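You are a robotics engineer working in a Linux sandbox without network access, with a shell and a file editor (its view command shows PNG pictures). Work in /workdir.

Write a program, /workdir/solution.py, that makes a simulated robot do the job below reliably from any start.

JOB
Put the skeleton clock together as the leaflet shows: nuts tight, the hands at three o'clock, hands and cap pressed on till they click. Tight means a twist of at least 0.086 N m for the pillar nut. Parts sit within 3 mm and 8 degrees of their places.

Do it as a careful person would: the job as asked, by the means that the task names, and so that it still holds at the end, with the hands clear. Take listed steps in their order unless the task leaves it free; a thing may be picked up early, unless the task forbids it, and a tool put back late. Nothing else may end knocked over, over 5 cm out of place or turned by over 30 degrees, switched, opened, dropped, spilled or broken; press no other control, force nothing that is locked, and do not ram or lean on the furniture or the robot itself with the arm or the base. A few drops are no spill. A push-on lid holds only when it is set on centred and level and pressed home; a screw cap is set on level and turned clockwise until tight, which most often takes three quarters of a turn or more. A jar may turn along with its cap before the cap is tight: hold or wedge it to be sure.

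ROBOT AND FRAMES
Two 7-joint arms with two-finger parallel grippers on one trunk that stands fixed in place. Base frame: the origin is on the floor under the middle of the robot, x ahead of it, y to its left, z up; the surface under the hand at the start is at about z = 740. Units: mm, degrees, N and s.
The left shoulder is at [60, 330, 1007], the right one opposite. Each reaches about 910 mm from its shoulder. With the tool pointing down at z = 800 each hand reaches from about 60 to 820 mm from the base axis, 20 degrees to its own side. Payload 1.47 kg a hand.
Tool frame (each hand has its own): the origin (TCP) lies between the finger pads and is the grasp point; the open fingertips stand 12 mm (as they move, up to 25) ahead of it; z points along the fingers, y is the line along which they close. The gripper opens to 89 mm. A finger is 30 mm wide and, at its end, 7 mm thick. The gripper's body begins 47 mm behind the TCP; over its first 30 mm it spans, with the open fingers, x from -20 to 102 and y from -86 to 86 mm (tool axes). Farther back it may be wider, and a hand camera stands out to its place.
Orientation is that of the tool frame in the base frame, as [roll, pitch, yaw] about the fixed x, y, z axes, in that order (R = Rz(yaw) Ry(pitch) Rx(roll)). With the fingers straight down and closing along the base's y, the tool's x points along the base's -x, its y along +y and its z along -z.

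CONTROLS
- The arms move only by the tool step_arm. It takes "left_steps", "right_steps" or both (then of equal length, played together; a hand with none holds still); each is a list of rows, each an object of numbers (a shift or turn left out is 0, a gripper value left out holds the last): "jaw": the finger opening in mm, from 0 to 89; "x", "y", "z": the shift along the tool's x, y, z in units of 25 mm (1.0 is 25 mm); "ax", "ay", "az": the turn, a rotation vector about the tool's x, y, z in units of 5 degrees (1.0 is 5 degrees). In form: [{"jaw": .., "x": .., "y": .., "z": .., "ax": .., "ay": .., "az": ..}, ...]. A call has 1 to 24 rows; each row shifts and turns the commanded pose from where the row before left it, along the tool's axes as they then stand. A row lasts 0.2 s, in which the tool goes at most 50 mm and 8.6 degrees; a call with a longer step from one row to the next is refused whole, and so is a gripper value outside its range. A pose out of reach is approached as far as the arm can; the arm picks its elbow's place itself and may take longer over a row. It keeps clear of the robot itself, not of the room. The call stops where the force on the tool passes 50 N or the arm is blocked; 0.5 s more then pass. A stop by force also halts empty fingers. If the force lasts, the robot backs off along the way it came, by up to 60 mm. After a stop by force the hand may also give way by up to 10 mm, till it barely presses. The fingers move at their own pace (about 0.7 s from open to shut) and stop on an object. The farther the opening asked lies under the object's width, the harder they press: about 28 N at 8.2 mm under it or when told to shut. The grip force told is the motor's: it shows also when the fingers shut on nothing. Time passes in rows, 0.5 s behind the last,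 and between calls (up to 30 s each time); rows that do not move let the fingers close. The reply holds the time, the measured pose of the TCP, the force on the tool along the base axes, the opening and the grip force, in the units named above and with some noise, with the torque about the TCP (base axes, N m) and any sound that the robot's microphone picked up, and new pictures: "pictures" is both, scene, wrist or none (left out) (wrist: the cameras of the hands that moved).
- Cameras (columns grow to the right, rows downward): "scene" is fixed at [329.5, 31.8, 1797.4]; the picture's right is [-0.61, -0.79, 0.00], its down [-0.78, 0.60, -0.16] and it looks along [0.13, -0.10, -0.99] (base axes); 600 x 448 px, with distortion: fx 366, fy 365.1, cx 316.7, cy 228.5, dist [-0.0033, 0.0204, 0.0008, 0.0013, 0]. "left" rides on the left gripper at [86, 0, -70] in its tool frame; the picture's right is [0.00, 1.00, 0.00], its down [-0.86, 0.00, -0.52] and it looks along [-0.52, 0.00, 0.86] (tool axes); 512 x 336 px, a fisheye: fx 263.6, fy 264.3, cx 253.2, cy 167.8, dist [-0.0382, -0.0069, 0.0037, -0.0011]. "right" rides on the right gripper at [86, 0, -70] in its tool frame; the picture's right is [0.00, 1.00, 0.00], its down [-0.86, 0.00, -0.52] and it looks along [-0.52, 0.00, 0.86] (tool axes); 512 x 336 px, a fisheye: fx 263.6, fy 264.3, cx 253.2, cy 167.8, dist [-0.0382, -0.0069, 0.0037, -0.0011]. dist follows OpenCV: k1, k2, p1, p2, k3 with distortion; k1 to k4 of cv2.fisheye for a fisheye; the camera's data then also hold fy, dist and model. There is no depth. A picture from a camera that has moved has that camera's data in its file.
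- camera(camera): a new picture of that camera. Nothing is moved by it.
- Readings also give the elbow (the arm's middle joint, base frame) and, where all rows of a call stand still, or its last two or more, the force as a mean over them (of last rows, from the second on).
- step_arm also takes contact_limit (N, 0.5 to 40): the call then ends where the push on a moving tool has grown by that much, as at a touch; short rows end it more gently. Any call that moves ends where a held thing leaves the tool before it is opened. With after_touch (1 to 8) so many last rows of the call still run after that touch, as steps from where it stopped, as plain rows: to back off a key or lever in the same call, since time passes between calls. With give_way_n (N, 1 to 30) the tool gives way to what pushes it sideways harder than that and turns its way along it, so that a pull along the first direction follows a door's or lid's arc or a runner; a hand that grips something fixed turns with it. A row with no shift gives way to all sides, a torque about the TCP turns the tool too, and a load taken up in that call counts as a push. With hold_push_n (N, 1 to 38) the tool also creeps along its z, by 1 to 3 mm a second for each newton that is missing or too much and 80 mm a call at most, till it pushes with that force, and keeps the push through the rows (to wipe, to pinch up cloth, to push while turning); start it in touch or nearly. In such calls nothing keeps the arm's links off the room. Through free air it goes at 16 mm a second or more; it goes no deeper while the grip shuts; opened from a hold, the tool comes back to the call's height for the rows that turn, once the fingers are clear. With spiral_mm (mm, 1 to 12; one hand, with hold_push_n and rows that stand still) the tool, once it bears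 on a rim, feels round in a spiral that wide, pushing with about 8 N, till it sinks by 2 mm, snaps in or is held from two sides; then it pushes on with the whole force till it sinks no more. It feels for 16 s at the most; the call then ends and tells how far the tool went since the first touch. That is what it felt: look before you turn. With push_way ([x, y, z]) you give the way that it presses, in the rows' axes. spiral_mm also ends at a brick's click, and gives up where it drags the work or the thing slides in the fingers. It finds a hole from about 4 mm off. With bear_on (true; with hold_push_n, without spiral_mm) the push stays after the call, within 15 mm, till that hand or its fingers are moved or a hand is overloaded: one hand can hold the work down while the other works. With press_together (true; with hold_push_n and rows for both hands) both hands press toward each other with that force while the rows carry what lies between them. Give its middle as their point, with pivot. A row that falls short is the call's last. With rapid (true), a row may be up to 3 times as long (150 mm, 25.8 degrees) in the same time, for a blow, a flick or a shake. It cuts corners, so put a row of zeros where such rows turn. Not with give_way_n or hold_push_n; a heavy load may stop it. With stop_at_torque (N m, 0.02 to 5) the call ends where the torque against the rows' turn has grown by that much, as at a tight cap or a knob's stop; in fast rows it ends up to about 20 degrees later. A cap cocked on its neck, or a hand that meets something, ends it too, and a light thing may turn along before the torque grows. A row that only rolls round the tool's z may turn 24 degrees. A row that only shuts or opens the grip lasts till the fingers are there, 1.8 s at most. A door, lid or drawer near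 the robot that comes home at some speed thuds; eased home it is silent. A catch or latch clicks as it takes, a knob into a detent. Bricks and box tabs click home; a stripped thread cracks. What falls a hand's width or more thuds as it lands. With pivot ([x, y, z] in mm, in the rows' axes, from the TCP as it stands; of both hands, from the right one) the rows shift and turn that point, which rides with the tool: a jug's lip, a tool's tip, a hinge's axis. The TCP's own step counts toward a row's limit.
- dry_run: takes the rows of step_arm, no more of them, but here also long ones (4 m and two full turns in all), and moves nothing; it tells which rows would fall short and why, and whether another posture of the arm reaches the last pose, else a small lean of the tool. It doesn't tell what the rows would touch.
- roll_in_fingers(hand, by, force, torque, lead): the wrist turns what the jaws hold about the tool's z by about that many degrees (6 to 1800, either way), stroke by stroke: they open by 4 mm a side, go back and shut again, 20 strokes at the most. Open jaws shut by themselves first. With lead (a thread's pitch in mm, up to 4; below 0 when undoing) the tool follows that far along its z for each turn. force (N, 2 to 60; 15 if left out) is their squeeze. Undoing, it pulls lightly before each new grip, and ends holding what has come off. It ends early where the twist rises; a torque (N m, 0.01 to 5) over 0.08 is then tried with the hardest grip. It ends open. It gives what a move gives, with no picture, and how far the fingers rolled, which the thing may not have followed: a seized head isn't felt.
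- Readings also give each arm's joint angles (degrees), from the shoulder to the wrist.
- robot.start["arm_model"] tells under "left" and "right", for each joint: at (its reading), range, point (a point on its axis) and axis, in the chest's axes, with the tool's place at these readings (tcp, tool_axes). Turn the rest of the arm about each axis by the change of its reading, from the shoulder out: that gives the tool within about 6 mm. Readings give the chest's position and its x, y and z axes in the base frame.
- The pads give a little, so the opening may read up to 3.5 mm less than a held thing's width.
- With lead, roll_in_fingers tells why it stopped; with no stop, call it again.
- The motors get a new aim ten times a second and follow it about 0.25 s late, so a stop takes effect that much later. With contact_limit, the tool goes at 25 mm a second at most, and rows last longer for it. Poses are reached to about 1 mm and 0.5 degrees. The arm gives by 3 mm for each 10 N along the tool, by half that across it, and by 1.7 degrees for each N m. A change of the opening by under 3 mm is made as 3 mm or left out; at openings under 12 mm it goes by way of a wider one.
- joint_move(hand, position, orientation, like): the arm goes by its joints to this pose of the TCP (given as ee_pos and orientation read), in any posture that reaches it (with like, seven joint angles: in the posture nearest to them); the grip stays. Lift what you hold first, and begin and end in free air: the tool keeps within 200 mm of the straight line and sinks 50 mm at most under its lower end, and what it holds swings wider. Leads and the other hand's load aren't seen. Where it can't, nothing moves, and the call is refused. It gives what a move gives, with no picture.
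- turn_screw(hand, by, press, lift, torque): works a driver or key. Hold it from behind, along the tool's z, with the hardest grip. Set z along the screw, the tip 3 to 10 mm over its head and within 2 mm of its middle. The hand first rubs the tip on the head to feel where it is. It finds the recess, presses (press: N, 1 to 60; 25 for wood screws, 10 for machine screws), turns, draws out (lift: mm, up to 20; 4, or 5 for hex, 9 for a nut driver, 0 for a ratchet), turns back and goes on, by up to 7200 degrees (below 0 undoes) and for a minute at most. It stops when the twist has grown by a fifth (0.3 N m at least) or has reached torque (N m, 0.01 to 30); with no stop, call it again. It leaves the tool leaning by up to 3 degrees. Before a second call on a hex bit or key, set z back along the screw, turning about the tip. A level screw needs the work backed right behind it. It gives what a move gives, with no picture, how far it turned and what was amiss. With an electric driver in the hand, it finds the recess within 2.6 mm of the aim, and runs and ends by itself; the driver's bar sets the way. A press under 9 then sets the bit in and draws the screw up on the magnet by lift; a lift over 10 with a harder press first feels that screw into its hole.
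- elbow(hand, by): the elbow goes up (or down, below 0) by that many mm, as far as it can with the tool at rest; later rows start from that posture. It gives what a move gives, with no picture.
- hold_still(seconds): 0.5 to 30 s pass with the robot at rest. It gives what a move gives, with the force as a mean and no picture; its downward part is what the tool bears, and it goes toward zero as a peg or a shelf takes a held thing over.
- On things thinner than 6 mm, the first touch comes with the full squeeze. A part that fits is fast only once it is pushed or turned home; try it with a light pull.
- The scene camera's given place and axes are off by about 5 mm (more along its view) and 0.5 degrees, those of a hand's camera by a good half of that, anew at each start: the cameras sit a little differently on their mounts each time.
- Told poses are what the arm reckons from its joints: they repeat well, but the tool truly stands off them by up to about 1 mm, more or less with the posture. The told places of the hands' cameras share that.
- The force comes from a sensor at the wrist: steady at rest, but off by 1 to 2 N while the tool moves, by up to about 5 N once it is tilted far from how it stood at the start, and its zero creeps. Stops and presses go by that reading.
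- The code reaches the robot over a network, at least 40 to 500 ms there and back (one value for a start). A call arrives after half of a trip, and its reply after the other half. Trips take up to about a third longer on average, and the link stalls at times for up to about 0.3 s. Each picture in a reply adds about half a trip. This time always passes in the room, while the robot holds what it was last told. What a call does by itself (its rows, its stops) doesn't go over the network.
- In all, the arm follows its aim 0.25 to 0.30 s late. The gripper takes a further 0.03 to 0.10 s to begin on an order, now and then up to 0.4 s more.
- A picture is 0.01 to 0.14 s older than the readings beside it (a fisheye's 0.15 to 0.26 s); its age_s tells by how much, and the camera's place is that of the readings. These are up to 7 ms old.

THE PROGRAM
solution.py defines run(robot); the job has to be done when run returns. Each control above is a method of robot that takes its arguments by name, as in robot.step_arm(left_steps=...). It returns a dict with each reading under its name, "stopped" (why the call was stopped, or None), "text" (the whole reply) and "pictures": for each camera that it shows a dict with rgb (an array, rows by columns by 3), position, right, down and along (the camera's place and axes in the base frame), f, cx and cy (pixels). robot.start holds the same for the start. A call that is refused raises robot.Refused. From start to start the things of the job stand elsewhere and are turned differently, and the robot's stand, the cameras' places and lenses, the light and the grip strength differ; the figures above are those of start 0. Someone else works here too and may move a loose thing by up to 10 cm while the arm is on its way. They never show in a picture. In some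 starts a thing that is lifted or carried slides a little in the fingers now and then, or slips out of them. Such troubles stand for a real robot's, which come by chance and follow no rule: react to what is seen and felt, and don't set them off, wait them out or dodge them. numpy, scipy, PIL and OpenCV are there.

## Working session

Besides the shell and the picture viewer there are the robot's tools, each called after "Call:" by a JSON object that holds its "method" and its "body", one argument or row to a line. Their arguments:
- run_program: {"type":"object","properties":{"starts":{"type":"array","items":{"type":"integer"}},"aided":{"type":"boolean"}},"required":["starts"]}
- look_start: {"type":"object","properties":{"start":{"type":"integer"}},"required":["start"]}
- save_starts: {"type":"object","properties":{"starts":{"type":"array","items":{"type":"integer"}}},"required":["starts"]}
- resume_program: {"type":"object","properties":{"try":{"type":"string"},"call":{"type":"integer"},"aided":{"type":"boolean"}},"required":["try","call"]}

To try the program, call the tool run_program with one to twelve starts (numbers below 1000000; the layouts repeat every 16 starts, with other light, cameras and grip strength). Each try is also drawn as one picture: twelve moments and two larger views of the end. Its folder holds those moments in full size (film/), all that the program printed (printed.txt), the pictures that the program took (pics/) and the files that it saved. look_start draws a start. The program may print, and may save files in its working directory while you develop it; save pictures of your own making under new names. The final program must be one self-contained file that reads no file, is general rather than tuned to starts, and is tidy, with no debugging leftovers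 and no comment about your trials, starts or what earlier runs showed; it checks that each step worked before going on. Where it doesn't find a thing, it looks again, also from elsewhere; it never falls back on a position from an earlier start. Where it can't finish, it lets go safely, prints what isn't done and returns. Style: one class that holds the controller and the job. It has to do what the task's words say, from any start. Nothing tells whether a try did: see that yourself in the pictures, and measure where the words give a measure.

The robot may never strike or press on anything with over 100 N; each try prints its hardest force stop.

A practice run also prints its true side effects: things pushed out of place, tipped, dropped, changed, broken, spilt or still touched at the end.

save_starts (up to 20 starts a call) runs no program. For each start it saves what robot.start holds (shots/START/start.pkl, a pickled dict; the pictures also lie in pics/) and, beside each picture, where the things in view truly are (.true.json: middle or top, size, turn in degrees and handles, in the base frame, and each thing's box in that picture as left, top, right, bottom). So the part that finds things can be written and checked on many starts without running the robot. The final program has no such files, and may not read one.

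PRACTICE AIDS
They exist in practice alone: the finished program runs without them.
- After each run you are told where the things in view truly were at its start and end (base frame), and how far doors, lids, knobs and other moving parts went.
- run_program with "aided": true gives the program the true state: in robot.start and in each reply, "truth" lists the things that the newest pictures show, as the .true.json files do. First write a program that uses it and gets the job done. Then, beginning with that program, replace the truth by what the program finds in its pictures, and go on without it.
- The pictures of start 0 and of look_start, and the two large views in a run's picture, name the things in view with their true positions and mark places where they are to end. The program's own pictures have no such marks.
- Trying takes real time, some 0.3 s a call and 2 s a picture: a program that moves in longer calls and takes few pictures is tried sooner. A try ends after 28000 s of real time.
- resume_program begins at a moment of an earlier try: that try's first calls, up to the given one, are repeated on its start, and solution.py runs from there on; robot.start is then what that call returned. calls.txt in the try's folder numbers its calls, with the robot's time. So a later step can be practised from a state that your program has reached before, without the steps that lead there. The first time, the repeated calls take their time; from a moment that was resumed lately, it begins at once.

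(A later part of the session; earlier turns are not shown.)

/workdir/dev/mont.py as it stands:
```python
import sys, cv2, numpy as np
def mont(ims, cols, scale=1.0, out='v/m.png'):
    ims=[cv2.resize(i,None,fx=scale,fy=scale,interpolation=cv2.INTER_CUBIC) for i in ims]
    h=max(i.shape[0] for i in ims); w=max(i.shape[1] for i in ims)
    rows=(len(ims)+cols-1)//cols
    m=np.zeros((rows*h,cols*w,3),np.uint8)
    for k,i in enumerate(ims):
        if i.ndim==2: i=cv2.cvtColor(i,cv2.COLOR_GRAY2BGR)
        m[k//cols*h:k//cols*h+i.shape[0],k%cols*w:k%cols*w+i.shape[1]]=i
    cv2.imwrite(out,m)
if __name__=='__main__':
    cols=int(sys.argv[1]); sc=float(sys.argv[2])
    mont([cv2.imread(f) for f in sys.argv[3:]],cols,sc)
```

```bash
cd /workdir && cat src/e_vision.py src/f_search.py
```

```text
# ---------------------------------------------------------------- pictures

DARK, GREY, TINT, TB = 58, 1.9, 1.9, .1
LOOSE = np.r_[30, 30, 30, .5, .5, .5]          # spreads of a pose, mm and radians
STANDING = np.r_[30, 30, .2, .002, .002, .5]
TIPPED = np.r_[10, 10, 5, .3, .3, .3]
VIEW_SLACK = np.r_[.5, .5, .5, .001, .001, .001]
ARM_NOISE = np.r_[.2, .2, .2, .001, .001, .001]
MOUNT_NOISE = np.r_[3, 3, 3, .01, .01, .01]


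def middle_of(thing):
    return carry(thing.pose, thing.shape.middle)


def contrast_of(rgb):
    """The picture in logarithms, with colour counting more than brightness, so that shade and glare count little."""
    levels = np.log(cv2.GaussianBlur(rgb.astype(np.float32), (0, 0), .6) + DARK)
    grey = levels.mean(2, keepdims=True)
    return GREY * grey + TINT * cv2.GaussianBlur(levels - grey, (0, 0), TB)


def view_from(picture, tool, jaw, mount):
    """A picture with its lens and pose; `mount` corrects the camera's told place."""
    axes = np.c_[picture['right'], picture['down'], picture['along']]
    told = frame(picture['position'], Rotation.from_matrix(axes).as_matrix())
    return Record(image=contrast_of(picture['rgb']), told=told,
                  pose=told @ mount, tool=tool, jaw=jaw, lens=picture['dist'],
                  focus=np.array([picture['f'], picture['fy']]), centre=np.array([picture['cx'], picture['cy']]))


def project(view, points):
    local = (points - view.pose[:3, 3]) @ view.pose[:3, :3]
    radius = np.hypot(local[..., 0], local[..., 1]) + 1e-9
    angle = np.minimum(np.arctan2(radius, local[..., 2]), 1.4)
    bent = angle * np.polyval(np.r_[view.lens[::-1], 1], angle ** 2)
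    return view.centre + view.focus * local[..., :2] * (bent / radius)[..., None]


def in_sight(view, points, others=(), margin=.1):
    """Which points lie in the picture, hidden neither by the camera's own hand nor by the other things."""
    pixels, size, eye = project(view, points), np.array(view.image.shape[1::-1]), view.pose[:3, 3]
    seen = ((pixels > 4) & (pixels < size - 5)).all(1) & (np.linalg.norm(pixels - view.centre, axis=1) < 250)
    into, boxes = inverse(view.tool), hand_boxes(view.jaw)[:9] + np.array([[-1, 0, -1], [1, 0, .5]])
    seen[seen] = ~behind_boxes(boxes, carry(into, points[seen]), carry(into, eye))
    rays = unit(points - eye)
    for other in others:
        aside = np.linalg.norm(np.cross(rays, middle_of(other) - eye), axis=1)
        near, into = seen & (aside < other.shape.extent + margin), inverse(other.pose)
        if near.any():
            seen[near] = ~behind_shape(other.shape, carry(into, points[near]), carry(into, eye), margin)
    return seen


def expected_edges(view, shape, pose, others=()):
    """The shape's edges that the view should show: points, pixels, normals in the picture, lengths in pixels."""
    eye = view.pose[:3, 3]
    (points,), tangents, (lengths,) = outline(shape, carry(inverse(pose), [eye]))
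    points, tangents = carry(pose, points), tangents @ pose[:3, :3].T
    seen = lengths > 0
    seen[seen] = in_sight(view, points[seen], others)
    points, tangents, lengths = points[seen], tangents[seen], lengths[seen]
    pixels = project(view, points)
    along = (project(view, points + .1 * tangents) - pixels) * 10
    return points, pixels, unit(along)[:, ::-1] * (-1, 1), lengths * np.linalg.norm(along, axis=1)


def nearest_edges(view, pixels, normals, span):
    """Per sample: the offset along its normal to the likeliest edge within a few spans, and a trust from 0 to 1."""
    steps = np.arange(-int(5 * span + 2), int(5 * span + 2) + 1) / 2
    lines = pixels[:, None] + normals[:, None] * steps[:, None]
    aside = normals[:, None, ::-1] * (-1.2, 1.2)
    strips = [cv2.remap(view.image, (lines + k * aside).astype(np.float32), None, cv2.INTER_LINEAR) for k in (-1, 0, 1)]
    profile = sum(strips) / 3
    slope = np.linalg.norm(profile[:, 2:] - profile[:, :-2], axis=2)
    cross = np.linalg.norm(strips[2] - strips[0], axis=2)[:, 1:-1] / 2.4
    before, here, after, steps = slope[:, :-2], slope[:, 1:-1], slope[:, 2:], steps[2:-2]
    merit = (here >= before) * (here > after) * np.minimum(here, .6) * np.exp(-(steps / span) ** 2 / 2)
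    best = np.arange(len(pixels)), merit.argmax(1)
    bend = np.minimum(before[best] - 2 * here[best] + after[best], -1e-6)
    offset = steps[best[1]] + np.clip((before[best] - after[best]) / bend / 4, -.25, .25)
    strength = np.maximum(here[best] - .7 * cross[:, 1:-1][best], 0) * (merit[best] > 0)
    return offset, strength ** 2 / (strength ** 2 + .1 ** 2) / (1 + (offset / span / 1.3) ** 2) ** 2


def edge_equations(view, shape, pose, span, others):
    """Normal equations for a nudge of the pose toward one view's edges, and the edge length found and expected."""
    points, pixels, normals, lengths = expected_edges(view, shape, pose, others)
    if len(points) < 4:
        return np.zeros((6, 6)), np.zeros(6), 0., 0.
    offset, trust = nearest_edges(view, pixels, normals, span)
    moves = np.stack([((project(view, points + .1 * axis) - pixels) * normals).sum(1) * 10 for axis in (X, Y, Z)], 1)
    moves = np.c_[moves, np.cross(points - pose[:3, 3], moves)]
    weight = trust * np.minimum(lengths / 5, 1) / (.3 + .3 * span) ** 2
    matrix, vector = moves.T @ (moves * weight[:, None]), moves.T @ (offset * weight)
    slack = np.eye(6) + matrix * ARM_NOISE ** 2
    return np.linalg.solve(slack, matrix), np.linalg.solve(slack, vector), trust @ lengths, lengths.sum()


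def twist_between(start, pose):
    return np.r_[pose[:3, 3] - start[:3, 3], rotvec(pose[:3, :3] @ start[:3, :3].T)]


def fit(shape, guess, views, spread, others=(), spans=(3, 2, 1.4, 1, 1), axes=np.eye(3), start=None):
    """Refines a pose on the views' edges. `spread` tells how far off the guess may be, along the given axes.

    The result holds the pose, the edge length expected in pixels and the share of it that was found."""
    axes = np.kron(np.eye(2), axes)
    prior, pose = axes @ np.diag(1 / spread ** 2) @ axes.T, guess if start is None else start
    for span in spans:
        matrix, vector, found, length = np.zeros((6, 6)), np.zeros(6), 0., 0.
        for view in views:
            terms = edge_equations(view, shape, pose, span, others)
            matrix, vector, found, length = matrix + terms[0], vector + terms[1], found + terms[2], length + terms[3]
        pose = nudged(pose, np.linalg.solve(matrix + prior, vector - prior @ twist_between(guess, pose)))
    return Record(pose=pose, length=length, share=found / (length + 1e-9),
                  doubt=np.sqrt(np.diag(np.linalg.inv(matrix + prior))))


def calibrate(things, views, mount, spans):
    """Fits a camera's mount together with the poses of standing things; sets the views' poses."""
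    poses, count = [thing.pose for thing in things], 6 * len(things)
    prior = np.diag(1 / np.r_[np.tile(STANDING * (1, 1, 3, 1, 1, 1), len(things)), MOUNT_NOISE] ** 2)
    for span in spans:
        moved = [twist_between(thing.pose, pose) for thing, pose in zip(things, poses)]
        matrix, vector = prior.copy(), -prior @ np.concatenate(moved + [twist_between(np.eye(4), mount)])
        for view in views:
            view.pose = view.told @ mount
            for index, (thing, pose) in enumerate(zip(things, poses)):
                sight = pose[:3, 3] - view.pose[:3, 3]
                if np.linalg.norm(sight) < 360:
                    ride = np.block([[np.eye(3), np.cross(sight, np.eye(3))], [np.zeros((3, 3)), np.eye(3)]])
                    both = np.c_[np.eye(6, count, 6 * index), -ride @ np.kron(np.eye(2), view.told[:3, :3])]
                    own_matrix, own_vector, *_ = edge_equations(view, thing.shape, pose, span, ())
                    matrix, vector = matrix + both.T @ own_matrix @ both, vector + both.T @ own_vector
        *changes, last = np.linalg.solve(matrix, vector).reshape(-1, 6)
        poses, mount = [nudged(pose, change) for pose, change in zip(poses, changes)], nudged(mount, last)
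    for view in views:
        view.pose = view.told @ mount
    return poses, mount


# ---------------------------------------------------------------- searching

EDGE_WAYS = 8
CHANCE = .3          # share of edges that a wrong guess may find


def merit_of(result):
    return (result.share - CHANCE) * math.sqrt(result.length)


def chart(view, centre, half, pitch, others=()):
    """The view redrawn from above on the level plane through `centre`; rows run along x, columns along y."""
    x, y = (np.arange(-round(size / pitch), round(size / pitch) + 1) * pitch for size in half)
    grid = centre + x[:, None, None] * X + y[:, None] * Y
    coarse = cv2.resize(grid, None, fx=.25, fy=.25)
    seen = in_sight(view, coarse.reshape(-1, 3), others).reshape(coarse.shape[:2]).astype(np.float32)
    source = cv2.GaussianBlur(view.image, (0, 0), pitch / 2.5) if pitch > 1.5 else view.image
    return Record(image=cv2.remap(source, project(view, grid).astype(np.float32), None, cv2.INTER_LINEAR),
                  seen=cv2.resize(seen, grid.shape[1::-1]) > .9, eye=view.pose[:3, 3], grid=grid, pitch=pitch)


def overview(views, centre, half, pitch, others=()):
    """One chart blended from many views, each counting most right under its camera."""
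    total, weights = 0., 0.
    for view in views:
        part = chart(view, centre, half, pitch, others)
        weight = part.seen * cv2.blur(part.seen * 1., (9, 9)) ** 4 * (np.linalg.norm(part.grid - part.eye, axis=2) / 200) ** -20
        total, weights = total + part.image * weight[..., None], weights + weight
    return Record(image=(total / (weights[..., None] + 1e-30)).astype(np.float32), seen=weights > 0,
                  eye=centre + 1e5 * Z, grid=part.grid, pitch=pitch)


def slopes(image):
    return [cv2.Sobel(image, -1, 1 - axis, axis) / 8 for axis in (1, 0)]


def evidence(sheet):
    """Per direction of its normal: how much likelier than chance an edge runs through each cell of the chart."""
    along_x, along_y = slopes(sheet.image)
    steep = np.array([np.linalg.norm(cos * along_x + sin * along_y, axis=2)
                      for cos, sin in (polar(1, 180 * k / EDGE_WAYS) for k in range(EDGE_WAYS))])
    strength = np.maximum(steep - .7 * np.roll(steep, EDGE_WAYS // 2, 0), 0) ** 2
    return ((strength / (strength + .1 ** 2) - CHANCE) * sheet.seen).astype(np.float32)


def sweep(shape, poses, sheets, reach, count, lifts=(0,), apart=7):
    """Slides each pose over the charts by up to `reach` cells, also lifted; gives the likeliest few."""
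    size = np.multiply(reach, 2) + 1
    scores, totals = np.zeros((len(poses), len(lifts), *size), np.float32), np.ones(len(poses))
    for sheet in sheets:
        if not hasattr(sheet, 'evidence'):
            sheet.evidence = evidence(sheet)
        corner, eye = sheet.grid[0, 0], sheet.eye
        sight = carry(poses[0], shape.middle) - eye
        offsets = np.rint(np.outer(lifts, sight[:2] / -sight[2]) / sheet.pitch).clip(-8, 8).astype(int)
        least = offsets.min(0)
        windows = np.lib.stride_tricks.sliding_window_view(sheet.evidence, size + offsets.max(0) - least, (1, 2))
        points, tangents, lengths = outline(shape, np.einsum('nji,nj->ni', poses[:, :3, :3], eye - poses[:, :3, 3]))
        rays = points @ poses[:, :3, :3].transpose(0, 2, 1) + poses[:, None, :3, 3] - eye
        tangents = tangents @ poses[:, :3, :3].transpose(0, 2, 1)
        tangents = tangents - rays * tangents[..., 2:] / rays[..., 2:]
        cells = (eye - corner + rays * (corner[2] - eye[2]) / rays[..., 2:])[..., :2] / sheet.pitch
        cells = np.rint(cells).astype(int) - reach + least
        ways = np.rint(np.arctan2(-tangents[..., 0], tangents[..., 1]) / math.pi * EDGE_WAYS).astype(int) % EDGE_WAYS
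        lengths = lengths * np.linalg.norm(tangents, axis=2) * ((cells >= 0) & (cells < windows.shape[1:3])).all(2)
        for score, way, cell, length in zip(scores, ways, cells, lengths.astype(np.float32)):
            used = length > 0
            found = np.tensordot(length[used], windows[way[used], cell[used, 0], cell[used, 1]], 1)
            score += [found[i:i + size[0], j:j + size[1]] for i, j in offsets - least]
        totals += lengths.sum(1)
    best = scores.reshape(len(poses), -1).max(1) / np.sqrt(totals)
    guesses, left = [], best.copy()
    while len(guesses) < count and left.max() > -np.inf:
        index = left.argmax()
        left[np.einsum('nij,ij->n', poses[:, :3, :3], poses[index, :3, :3]) > 1 + 2 * polar(1, apart)[0]] = -np.inf
        lift, *cell = np.unravel_index(scores[index].argmax(), scores[index].shape)
        guesses.append(Record(pose=shift(*(np.subtract(cell, reach) * sheets[0].pitch), lifts[lift]) @ poses[index],
                              score=best[index]))
    return guesses


def views_of(views, point, count, others=()):
    """The nearest views that show the point."""
    around = point + np.array([[0, 0, 0], [15, 0, 0], [-15, 0, 0], [0, 15, 0], [0, -15, 0]])
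    shown = [view for view in views if in_sight(view, around, others).sum() > 3]
    return sorted(shown, key=lambda view: np.linalg.norm(view.pose[:3, 3] - point))[:count]


def rest_on(things, shape, pose):
    """The pose, raised or lowered until the shape rests on the table or on one of the things."""
    points = carry(pose, shape.cloud)
    ground = np.full(len(points), TABLE)
    for thing in things:
        if np.linalg.norm((middle_of(thing) - points.mean(0))[:2]) < thing.shape.extent + shape.extent:
            broad = thing.shape.radii[:, 0] > 3
            under = (off_plan(thing.shape, carry(inverse(thing.pose), points)) < -1) & broad
            ground = np.maximum(ground, (under * (thing.shape.high + thing.pose[2, 3])).max(1))
    return shift(z=(ground - points[:, 2]).max()) @ pose


def find_large(shape, height, yaws, sheet, views, others, spread=STANDING, count=3):
    """The best fit of a large flat thing anywhere on the overview, which then no longer shows it."""
    centre = sheet.grid.mean((0, 1)) * (1, 1, 0) + height * Z
    poses = np.array([shift(*centre) @ turn(Z, yaw) @ shift(*shape.middle * (-1, -1, 0)) for yaw in yaws])
    reach = np.array(sheet.seen.shape) // 2 - int(shape.extent * .9 / sheet.pitch)
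    fits = [fit(shape, guess.pose, views_of(views, carry(guess.pose, shape.middle), 5), spread, others, (6, 4, 3, 2, 1.4, 1))
            for guess in sweep(shape, poses, [sheet], reach, count)]
    best = max(fits, key=merit_of)
    covered = off_plan(shape, carry(inverse(best.pose), sheet.grid.reshape(-1, 3))).min(1) < 5
    covered = covered.reshape(sheet.seen.shape)
    sheet.seen, sheet.evidence = sheet.seen & ~covered, sheet.evidence * ~covered
    return best


def find_leaflet(sheet):
    """The pose of the leaflet, from the near edge of the largest stretch of white paper."""
    pale = sheet.seen & (sheet.image.min(2) > .68 * sheet.image.max(2)) & (sheet.image.min(2) > 70)
    pale = cv2.morphologyEx(pale.astype(np.uint8), cv2.MORPH_CLOSE, np.ones((5, 5)))
    _, labels, sizes, _ = cv2.connectedComponentsWithStats(cv2.morphologyEx(pale, cv2.MORPH_OPEN, np.ones((5, 5))))
    if len(sizes) < 2 or sizes[1:, 4].max() * sheet.pitch ** 2 < 8000:
        return None
    paper = labels == 1 + sizes[1:, 4].argmax()
    columns = np.flatnonzero(paper.any(0))
    edge = sheet.grid[paper.argmax(0)[columns], columns]
    edge = edge[np.abs(edge[:, 0] - np.median(edge[:, 0])) < 18]
    slope, offset = np.polyfit(edge[:, 1], edge[:, 0], 1)
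    y = (edge[0, 1] + edge[-1, 1]) / 2
    return shift(offset + slope * y - 8, y, TABLE) @ turn(Z, -math.degrees(slope)) @ turn(Y, -LEAFLET_SLOPE)


def busy_spots(sheet):
    """Places on the chart where edges of several directions meet, the busiest first."""
    clear = cv2.erode(sheet.seen.astype(np.uint8), np.ones((5, 5)))[..., None]
    along_x, along_y = (slope * clear for slope in slopes(sheet.image))
    xx, yy, xy = (cv2.GaussianBlur((a * b).sum(2), (0, 0), 6 / sheet.pitch)
                  for a, b in ((along_x, along_x), (along_y, along_y), (along_x, along_y)))
    busy = np.sqrt(np.maximum((xx + yy) / 2 - np.hypot((xx - yy) / 2, xy), 0))
    peaks = (busy == cv2.dilate(busy, np.ones((2 * round(9 / sheet.pitch) + 1,) * 2))) & (busy > .03)
    return sheet.grid[peaks][np.argsort(-busy[peaks])], np.sort(busy[peaks])[::-1]


def attitudes(name, tipped):
    """The ways in which a small part may stand, or else lie, each centred near the middle of its bore."""
    shape = SHAPES[name]
    headings = np.linspace(0, 360, int(np.clip(1.5 * shape.extent, 16, 60)), endpoint=False)
    if not tipped:
        ways = [(yaw, 0, 0) for yaw in (headings if name in KEYED else [0])]
    elif name in HANDS:
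        ways = [(yaw, tilt, spin - HANDS[name]) for yaw in headings for tilt in (30, 60, 90, 120, 180) for spin in (90, -90)]
    else:
        tilts = (14, 28, 43, 57, 73, 90, 107, 123, 137, 155, 180)
        ways = [(yaw, tilt, spin) for yaw in headings[::1 + (name in KEYED)] for tilt in tilts
                for spin in (range(0, 360, 45) if name in KEYED else [0])]
    poses = np.tile(np.eye(4), (len(ways), 1, 1))
    poses[:, :3, :3] = Rotation.from_euler('ZYZ', ways, degrees=True).as_matrix()
    poses[:, :3, 3] = -poses[:, :3, :3] @ (shape.middle * (.4, .4, 1))
    return poses


def settle(name, guess, views, others, spread):
    """Fits a loose part. Its share allows each view a little slack, and drops if the part would not rest there."""
    shape = SHAPES[name]
    result = fit(shape, guess, views, spread, others)
    singles = [fit(shape, result.pose, [view], VIEW_SLACK, others, (1.4, 1)) for view in views]
    result.share = sum(single.share * single.length for single in singles) / (sum(s.length for s in singles) + 1e-9)
    result.share -= .03 * max(abs(rest_on(others, shape, result.pose)[2, 3] - result.pose[2, 3]) - 3, 0)
    result.name, result.shape = name, shape
    return result


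def identify(names, spot, views, others, tipped, tries=3):
    """Fits of the named parts near the spot, standing or else tipped, the best first."""
    views, fits = views_of(views, spot, 4, others), []
    if not views:
        return fits
    sheets = [chart(view, spot, (100, 100), 1.25, others) for view in views]
    ground = rest_on(others, SHAPES['centre cap'], shift(*spot))[2, 3]
    guesses = []
    for name in names:
        shape, poses = SHAPES[name], attitudes(name, tipped)
        poses[:, :2, 3] += spot[:2]
        poses[:, 2, 3] = ground - (poses[:, 2, :3] @ shape.cloud.T).min(1)
        lifts = (0, 4, 8) if ground == TABLE else (0, -4, -8)
        guesses += [(guess, name) for guess in sweep(shape, poses, sheets, (15, 15), tries if tipped else 1, lifts, 25)]
    for guess, name in sorted(guesses, key=lambda pair: -pair[0].score)[:tries]:
        pose = guess.pose if tipped else rest_on(others, SHAPES[name], guess.pose)
        fits.append(settle(name, pose, views, others, TIPPED if tipped else STANDING))
    return sorted(fits, key=merit_of, reverse=True)
```

```bash
cd /workdir && cat dev/lib.py dev/x1.py dev/x3.py
```

```text
import glob,pickle,sys,time,json
sys.path.insert(0,'/workdir/dev')
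for f in sorted(glob.glob('/workdir/src/[a-f]_*.py')): exec(compile(open(f).read(),f,'exec'))
from mont import mont
np.set_printoptions(precision=2,suppress=True,linewidth=170)
def oldviews(path,tag=None,hand=None):
    out=[]
    for p in pickle.load(open(path,'rb')):
        if p['hand']=='scene' or (tag and p['tag']!=tag) or (hand and p['hand']!=hand): continue
        v=view_from(p,frame(p['tcp'],p['R']),p['jaw'],np.eye(4)); v.p=p; v.hand=p['hand']; out.append(v)
    return out
def overlay(v,items,sc=3,pad=8,others=(),crop=True):
    im=cv2.resize(v.p['rgb'][...,::-1],None,fx=sc,fy=sc,interpolation=cv2.INTER_CUBIC);U=[]
    for shape,pose in items:
        P,u,n,L=expected_edges(v,shape,pose,others)
        if not len(u): continue
        off,w=nearest_edges(v,u,n,1);U.append(u)
        for a,ww in zip((u+.5)*sc-.5,w): cv2.circle(im,tuple(a.round().astype(int)),1 if sc>2 else 0,(0,255,0) if ww>.3 else (0,0,255),-1)
    if crop and U:
        u=np.vstack(U);lo=np.maximum((u.min(0)-pad)*sc,0).astype(int);hi=((u.max(0)+pad)*sc).astype(int);im=im[lo[1]:hi[1],lo[0]:hi[0]]
    return im[::-1,::-1].copy()
def fitto(im,w,h):
    s=min(w/im.shape[1],h/im.shape[0]);return cv2.resize(im,None,fx=s,fy=s,interpolation=cv2.INTER_AREA if s<1 else cv2.INTER_CUBIC)
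def true_pose(t):
    sh=CLOCK if t['name']=='clock back' else SHAPES[t['name']]
    R=turn(Z,t['yaw']);p=np.array(t['centre'])-R[:3,:3]@sh.middle
    if not t['tilt']: p[2]=t['foot_top_z'][0]
    return frame(p,R[:3,:3])
STARTS=[0,1,4,5,6,7,8,9,10,12,13,15]
def load(s):
    A=oldviews(f'/workdir/runs/010_start{s}/shots.pkl');T={}
    for h in SIDE:
        V=[v for v in A if v.hand==h and v.p['tag']=='clock'];t=[t for v in V for t in v.p['truth'] if t['name']=='clock back'][0]
        pose,m=calibrate([Record(shape=CLOCK,pose=true_pose(t))],V,np.eye(4),(6,4,3,2,2,1.4,1.4,1,1))
        W=[v for v in A if v.hand==h and v.p['tag'] in('clock','survey') and np.linalg.norm(v.told[:3,3]-pose[0][:3,3])<360];pose,m=calibrate([Record(shape=CLOCK,pose=true_pose(t))],W,m,(2,1.4,1,1))
        for v in A:
            if v.hand==h: v.pose=v.told@m
    for v in A:
        v.tag=v.p['tag']
        for t in v.p['truth']: T[(t['name'],)+tuple(np.round(np.array(t['centre'])/1))]=t
    L=[]
    for t in T.values():
        if not any(u['name']==t['name'] and np.linalg.norm(np.subtract(u['centre'],t['centre']))<5 for u in L): L.append(t)
    return A,L
def cached(s):
    import os
    f=f'/tmp/c{s}.pkl'
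    if not os.path.exists(f):
        A,L=load(s)
        for v in A: v.image=None
        pickle.dump((A,L),open(f,'wb'))
    A,L=pickle.load(open(f,'rb'))
    for v in A: v.image=contrast_of(v.p['rgb'])
    return A,L
def crop(v,c,half,n=150):
    c=np.array(c,float);d=unit(c-v.pose[:3,3]);u=unit(np.cross(d,X));w=np.cross(d,u);a=np.linspace(-half,half,n)
    return cv2.remap(v.p['rgb'][...,::-1],project(v,c+a[None,:,None]*u+a[:,None,None]*w).astype(np.float32),None,cv2.INTER_CUBIC)
import builtins,pickle
np.set_printoptions(precision=2,suppress=True,linewidth=200)
LOG=open('log.txt','w')
def log(*a): builtins.print(*a,file=LOG,flush=True)
HOME={h:downward((310,330*s,1000),0) for h,s in SIDE.items()}
STEPS=[('spring barrel',(*PINS['barrel'],FLOOR),PIN_TOP),('great wheel',(0,0,FLOOR),CENTRE_TOP),('copper wheel',(*PINS['copper'],FLOOR),PIN_TOP),
 ('escape wheel',(*PINS['escape'],FLOOR),PIN_TOP),('blued anchor',(*PINS['anchor'],FLOOR),PIN_TOP),('front plate',(0,0,60),CENTRE_TOP)]+[('pillar nut',(*p,64),STUD_TOP) for p in PILLARS]+[
 ('small wheel',(*PLATE_PIN,64),77),('hour wheel',(0,0,64),CENTRE_TOP),('enamel dial',(0,0,80),POST_TOP),('hour hand',(0,0,89),CENTRE_TOP),('minute hand',(0,0,98),CENTRE_TOP),('centre cap',(0,0,107),CENTRE_TOP)]
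GR={'spring barrel':(12,28),'great wheel':(12,29),'copper wheel':(12,29.5),'escape wheel':(12,30.3),'blued anchor':(12,30.3),'pillar nut':(20,1.7),'small wheel':(12,5),'hour wheel':(12,15),'hour hand':(13.4,2.6),'minute hand':(13.4,2.6),'centre cap':(13,1.5)}
KEYED=('blued anchor','front plate','enamel dial','hour hand','minute hand')
def true_pose(t):
    sh=CLOCK if t['name']=='clock back' else SHAPES[t['name']]
    R=turn(Z,t['yaw']);p=np.array(t['centre'])-R[:3,:3]@sh.middle
    if not t['tilt']: p[2]=t['foot_top_z'][0]
    return frame(p,R[:3,:3])
def ps(T): return f"{T[:3,3].round(2)} yaw {heading(T[:,0]):.1f} tilt {tilt_of(T):.1f}"
class E:
    def __init__(s,robot):
        s.robot,s.state=robot,robot.start; s.aim={h:s.tool(h) for h in SIDE}; s.mount={h:np.eye(4) for h in SIDE}; s.shots=[]; s.tag='';s.truth={}
    def tool(s,h): return frame(s.state[h+'_ee_pos'],Rotation.from_euler('xyz',s.state[h+'_orientation'],degrees=True).as_matrix())
    def jaw(s,h): return s.state[h+'_grip_width']
    def call(s,h,rows,**kw):
        s.state=s.robot.step_arm(**{h+'_steps':rows},**kw)
        extra=[l for l in s.state['text'].split('\n') if not l.startswith(('left','right','chest','clock:','stopped','picture'))]
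        if s.state['stopped'] or extra: log('   ..',(s.state['stopped'] or '')[:90],extra[:3])
        return s.state['stopped']
    def play(s,h,poses,jaw=None,still=0,**kw):
        rows=rows_through(s.aim[h],poses)+[{} for _ in range(still)]
        if jaw is not None: rows[0]['jaw']=float(jaw)
        for i in range(0,len(rows),24):
            k=dict(kw)
            if i+24<len(rows): k.pop('pictures',None)
            if s.call(h,rows[i:i+24],**k): s.aim[h]=s.tool(h); return s.state['stopped']
        if poses: s.aim[h]=nudged(poses[-1],.2*twist_between(poses[-1],s.tool(h))*(not 'contact_limit' in kw))
    def move(s,h,goal,step=45,**kw): return s.play(h,between(h,s.aim[h],goal,step),**kw)
    def travel(s,h,goal,top=935,**kw):
        a=s.aim[h];up=lambda T:drawn_in(h,shift(z=max(0,top-T[2,3]))@T)
        P=between(h,a,up(a))+between(h,up(a),up(goal))+between(h,up(goal),goal,30)
        return s.play(h,P,**kw)
    def home(s,h):
        T=HOME[h];s.state=s.robot.joint_move(hand=h,position=T[:3,3].tolist(),orientation=Rotation.from_matrix(T[:3,:3]).as_euler('xyz',degrees=True).tolist(),like=HOME_JOINTS);s.aim[h]=T
    def look(s,h):
        if h not in (s.state.get('pictures') or {}): s.play(h,[],still=1,pictures='wrist')
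        p=dict(s.state['pictures'][h]);T=s.tool(h);p.update(tcp=T[:3,3],R=T[:3,:3],jaw=s.jaw(h),hand=h,tag=s.tag,truth=s.state.get('truth'),mount=s.mount[h]);s.shots.append(p)
        for t in p['truth'] or []: s.truth[t['name']]=t
        return view_from(p,T,s.jaw(h),s.mount[h])
    def F(s,h): return np.array(s.state.get(h+'_mean force') or s.state[h+'_wrist_force']),np.array(s.state[h+'_moment'])
    def viewpose(s,h,c,d,roll,slant):
        yaw=heading(c-SHOULDER[h])+roll;T=downward((0,0,0),yaw)@turn(Y,CAMERA_PITCH-slant)
        along=T[:3,:3]@[-math.sin(math.radians(CAMERA_PITCH)),0,math.cos(math.radians(CAMERA_PITCH))]
        return frame(c-along*d-T[:3,:3]@CAMERA_AT,T[:3,:3])
    def calib(s,h):
        V=[];s.tag='clock'
        for roll,sl in((0,0),(70,28),(130,45),(-70,28),(-130,45),(0,30)):
            T=s.viewpose(h,s.clock.pose[:3,3]+57*Z,235,roll,sl)
            if reachable(h,T): s.move(h,T,still=2,pictures='wrist');V.append(s.look(h))
        s.clock.pose,s.mount[h]=calibrate(CLOCK,s.clock.pose,V);log('calib',h,len(V),ps(s.clock.pose),s.mount[h][:3,3],np.degrees(rotvec(s.mount[h][:3,:3])))
    def things(s,skip): return [t for t in [s.clock]+s.parts if t is not skip]
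    def clear(s,T,jaw,skip):
        P=np.vstack([carry(inverse(T)@t.pose,t.shape.cloud) for t in s.things(skip)]);P=P[np.linalg.norm(P,axis=1)<170]
        return box_distance(hand_boxes(jaw),P)
    def seat(s,at): return s.clock.pose@shift(*at)
    def grips(s,name):
        if name=='front plate':
            for a in PILLARS[1:]:
                for f in(0,180): yield downward((*np.multiply(a,.55),PAD_END-.5),heading(a)+f),15.3
        elif name=='enamel dial':
            for a in range(0,360,30):
                for f in(90,-90): yield downward((*polar(69,a),PAD_END+.5),a+f),33
        else:
            for a in range(0,360,15): yield downward((0,0,GR[name][1]+PAD_END),a),GR[name][0]
    def plan(s,part,at):
        best=None
        for h in SIDE:
            pl=[]
            for g,w in s.grips(part.name):
                T=s.seat(at)@g;pl.append((min(s.clear(T,w+7,part),6)-abs(roll_of(h,T))/60+min(spare_reach(h,T),40)/10 if reachable(h,shift(z=65)@T) else -99,T))
            for i,(g,w) in enumerate(s.grips(part.name)):
                T=part.pose@g
                if not reachable(h,shift(z=40)@T): continue
                c,P=pl[i] if part.name in KEYED else max(pl,key=lambda a:a[0])
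                c+=min(s.clear(T,w+14,part),6)-abs(roll_of(h,T))/60
                if best is None or c>best[0]: best=(c,h,g,w,P)
        return best
    def use(s,h):
        o='left' if h=='right' else 'right'
        if gap(s.aim[o],HOME[o])[0]>5: s.travel(o,HOME[o]);s.home(o)
    def pick(s,part,at):
        c,h,g,w,P=s.plan(part,at);s.use(h);s.tag='pre '+part.name;log('==',part.name,h,'merit',round(c,1),'t',s.state['clock'])
        sp=STANDING*[1,1,4,1,1,1]
        s.travel(h,shift(z=45)@part.pose@g,jaw=w+25,still=2,pictures='wrist');v=s.look(h)
        ts=[t for t in s.state['truth'] if t['name']==part.name]
        if ts:
            t=min(ts,key=lambda t:np.linalg.norm(t['centre']-part.pose[:3,3]))
            if np.linalg.norm(true_pose(t)[:2,3]-part.pose[:2,3])>5: log('MOVED',t);part.pose=true_pose(t);return s.pick(part,at)
        r=fit(part.shape,part.pose,[v],STANDING,s.things(part));log(' seen',ps(r.pose),'guess',ps(part.pose),round(r.share,2))
        part.pose=r.pose if part.name in KEYED else frame(r.pose[:3,3],part.pose[:3,:3])
        T=part.pose@g;s.move(h,shift(z=18)@T,jaw=w+14);s.move(h,T,step=3,contact_limit=4)
        s.play(h,[],jaw=0,still=1);held=inverse(s.tool(h))@part.pose;log(' grip',s.jaw(h),s.state[h+'_gripper_force'],'err',twist_between(T,s.tool(h))[:3],*s.F(h))
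        s.tag='held '+part.name;s.move(h,shift(z=30)@T,step=10,still=2,pictures='wrist');v=s.look(h);log(' lifted',s.jaw(h),*s.F(h))
        held=s.inhand(h,part,held,v)
        return h,held,P,w
    def inhand(s,h,part,held,v):
        r=fit(part.shape,v.tool@held,[v],np.r_[.7,.7,.3,.01,.03,.02],axes=v.tool[:3,:3]);f=fit(part.shape,r.pose,[v],np.r_[5,5,5,.1,.1,.1]);n=inverse(v.tool)@r.pose
        d=twist_between(held,n);e=twist_between(held,inverse(v.tool)@f.pose);log(' inhand',d[:3],np.degrees(d[3:]),round(r.share,2),'free',e[:3],np.degrees(e[3:]),round(f.share,2));return n
    def hover(s,h,part,held,P,at,tip):
        lift=tip-at[2];s.tag='hover '+part.name
        s.travel(h,shift(z=lift+8)@P,top=max(935,P[2,3]+lift+8,TABLE+135+held[2,3]),still=2,pictures='wrist');v=s.look(h)
        held=s.inhand(h,part,held,v);part.pose=v.tool@held
        r=fit(CLOCK,s.clock.pose,[v],STANDING,[p for p in s.parts]);log(' clock',ps(r.pose),round(r.share,2),round(r.length),r.doubt[:3])
        old=s.clock.pose;s.clock.pose=r.pose
        for p in s.parts:
            if p.done: p.pose=r.pose@inverse(old)@p.pose
        S=s.seat(at)
        if part.name not in KEYED: S=S@turn(Z,heading((inverse(S)@part.pose)[:,0]))
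        return S,S@inverse(held),held
    def down(s,h,T,a,b,step,lim=4):
        st=s.move(h,shift(z=b)@T,step=step,contact_limit=lim);e=twist_between(T,s.tool(h));log('  down to',b,'at',e[:3],np.degrees(e[3:]),*s.F(h),'STOP' if st else '');return e[2]
    def insert(s,h,T,lift):
        s.move(h,shift(z=lift+3)@T);z=s.down(h,T,lift+3,lift-5,1.2)
        for i in range(5):
            z0=z;z=s.down(h,T,z,-3,2.5 if z>10 else 1.2)
            if z<1 or z0-z<.3: break
        return z
    def leave(s,h,part,S,w):
        s.play(h,[],jaw=w+8,still=1);s.tag='after '+part.name;part.pose=S;part.done=True
        s.move(h,shift(z=40)@s.aim[h],step=10);s.move(h,shift(z=max(0,TABLE+150-s.aim[h][2,3]))@s.aim[h],jaw=70,still=2,pictures='wrist');v=s.look(h)
        r=fit(part.shape,S,[v],np.r_[.5,.5,5,.01,.01,.2],s.things(part));log(' after',ps(inverse(s.clock.pose)@r.pose),round(r.share,2),[(t['centre'],t['yaw'],t['tilt'],t['foot_top_z']) for t in s.state['truth'] if t['name']==part.name])
    def begin(s):
        T=list(s.robot.start['truth']);s.clock=Record(shape=CLOCK,pose=true_pose([t for t in T if t['name']=='clock back'][0]),name='clock')
        s.parts=[Record(name=t['name'],shape=SHAPES[t['name']],pose=true_pose(t),done=False) for t in T if t['name'] in SHAPES];log([p.name for p in s.parts])
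        for h in SIDE: s.home(h)
        for t in s.robot.camera(camera='scene')['truth']:
            if t['name'] in SHAPES and not any(p.name==t['name'] and np.linalg.norm(p.pose[:3,3]-true_pose(t)[:3,3])<15 for p in s.parts): s.parts.append(Record(name=t['name'],shape=SHAPES[t['name']],pose=true_pose(t),done=False))
        for h in SIDE: s.use(h);s.calib(h)
    def job(s,steps):
        for name,at,tip in steps:
            c=[p for p in s.parts if p.name==name and not p.done]
            if not c and name in s.truth: c=[Record(name=name,shape=SHAPES[name],pose=true_pose(s.truth[name]),done=False)];s.parts+=c
            c=[p for p in c if (s.plan(p,at) or [-99])[0]>-50]
            if not c: log('SKIP',name);continue
            part=c[0];h,held,P,w=s.pick(part,at);S,T,held=s.hover(h,part,held,P,at,tip);z=s.insert(h,T,tip-at[2])
            if name=='pillar nut':
                for i in range(3):
                    s.state=s.robot.roll_in_fingers(hand=h,by=1500,torque=.15,lead=1.);s.aim[h]=s.tool(h);log('  roll',twist_between(T,s.tool(h))[:3],s.jaw(h),s.state['clock'],s.state['text'].split('\n')[-3:])
                    if s.state['stopped']: break
            if name in('hour hand','minute hand','centre cap'):
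                for f in(10,20,30):
                    s.play(h,[],still=6,hold_push_n=f);s.aim[h]=s.tool(h);log('  press',f,twist_between(T,s.tool(h))[:3],*s.F(h))
            s.leave(h,part,S,w)
def run(robot):
    e=E(robot)
    try: e.begin();e.job(STEPS)
    finally: pickle.dump(e.shots,open('shots.pkl','wb'))
def looking(h,c,dist,side):
    out=c-SHOULDER[h];lean=np.clip((np.hypot(*out[:2])-300)/8,0,31)
    T=downward((0,0,0),heading(out))@turn(Y,lean);R=T[:3,:3]
    along=R@[-math.sin(math.radians(CAMERA_PITCH)),0,math.cos(math.radians(CAMERA_PITCH))]
    return drawn_in(h,frame(c-along*dist-R@CAMERA_AT+side*R[:,1]-(35*unit(out*(1,1,0)) if side else -25*unit(out*(1,1,0))),R))
def run(robot):
    s=E(robot)
    try:
        for h in SIDE: s.home(h)
        T=robot.camera(camera='scene')['truth']+list(robot.start['truth'])
        s.clock=Record(shape=CLOCK,pose=true_pose([t for t in T if t['name']=='clock back'][0]),name='clock');s.parts=[]
        for h,ys in(('right',(-350,-190,-30)),('left',(290,130))):
            s.use(h);s.tag='survey'
            for k,y in enumerate(ys):
                for cx,tl in((470,0),(550,20),(670,31),(790,31))[::1-2*(k%2)]:
                    R=(downward((0,0,0),0)@turn(Y,tl))[:3,:3]
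                    s.move(h,drawn_in(h,frame(np.array([cx,y,1000.])-R@CAMERA_AT,R)),still=1,pictures='wrist');s.look(h);T+=s.state['truth']
            s.calib(h);done=[]
            for t in T:
                c=np.array(t['centre'])
                if (t['tilt'] or t['name']=='minute hand') and t['name'] in SHAPES and (c[1]>0)==(h=='left') and not any(np.linalg.norm(c-d)<10 for d in done):
                    done.append(c);s.tag='close '+t['name']
                    for side in(-70,0,70):
                        for d in range(170,300,10):
                            P=looking(h,c,d,side)
                            if s.clear(P,89,None)>20 and s.clear(P@shift(y=-side/2),89,None)>20: break
                        (s.travel if side<0 else s.move)(h,P,still=1,pictures='wrist',**({'top':900} if side<0 else {}));s.look(h)
            s.travel(h,HOME[h],top=900)
    finally: pickle.dump(s.shots,open('shots.pkl','wb'))
```

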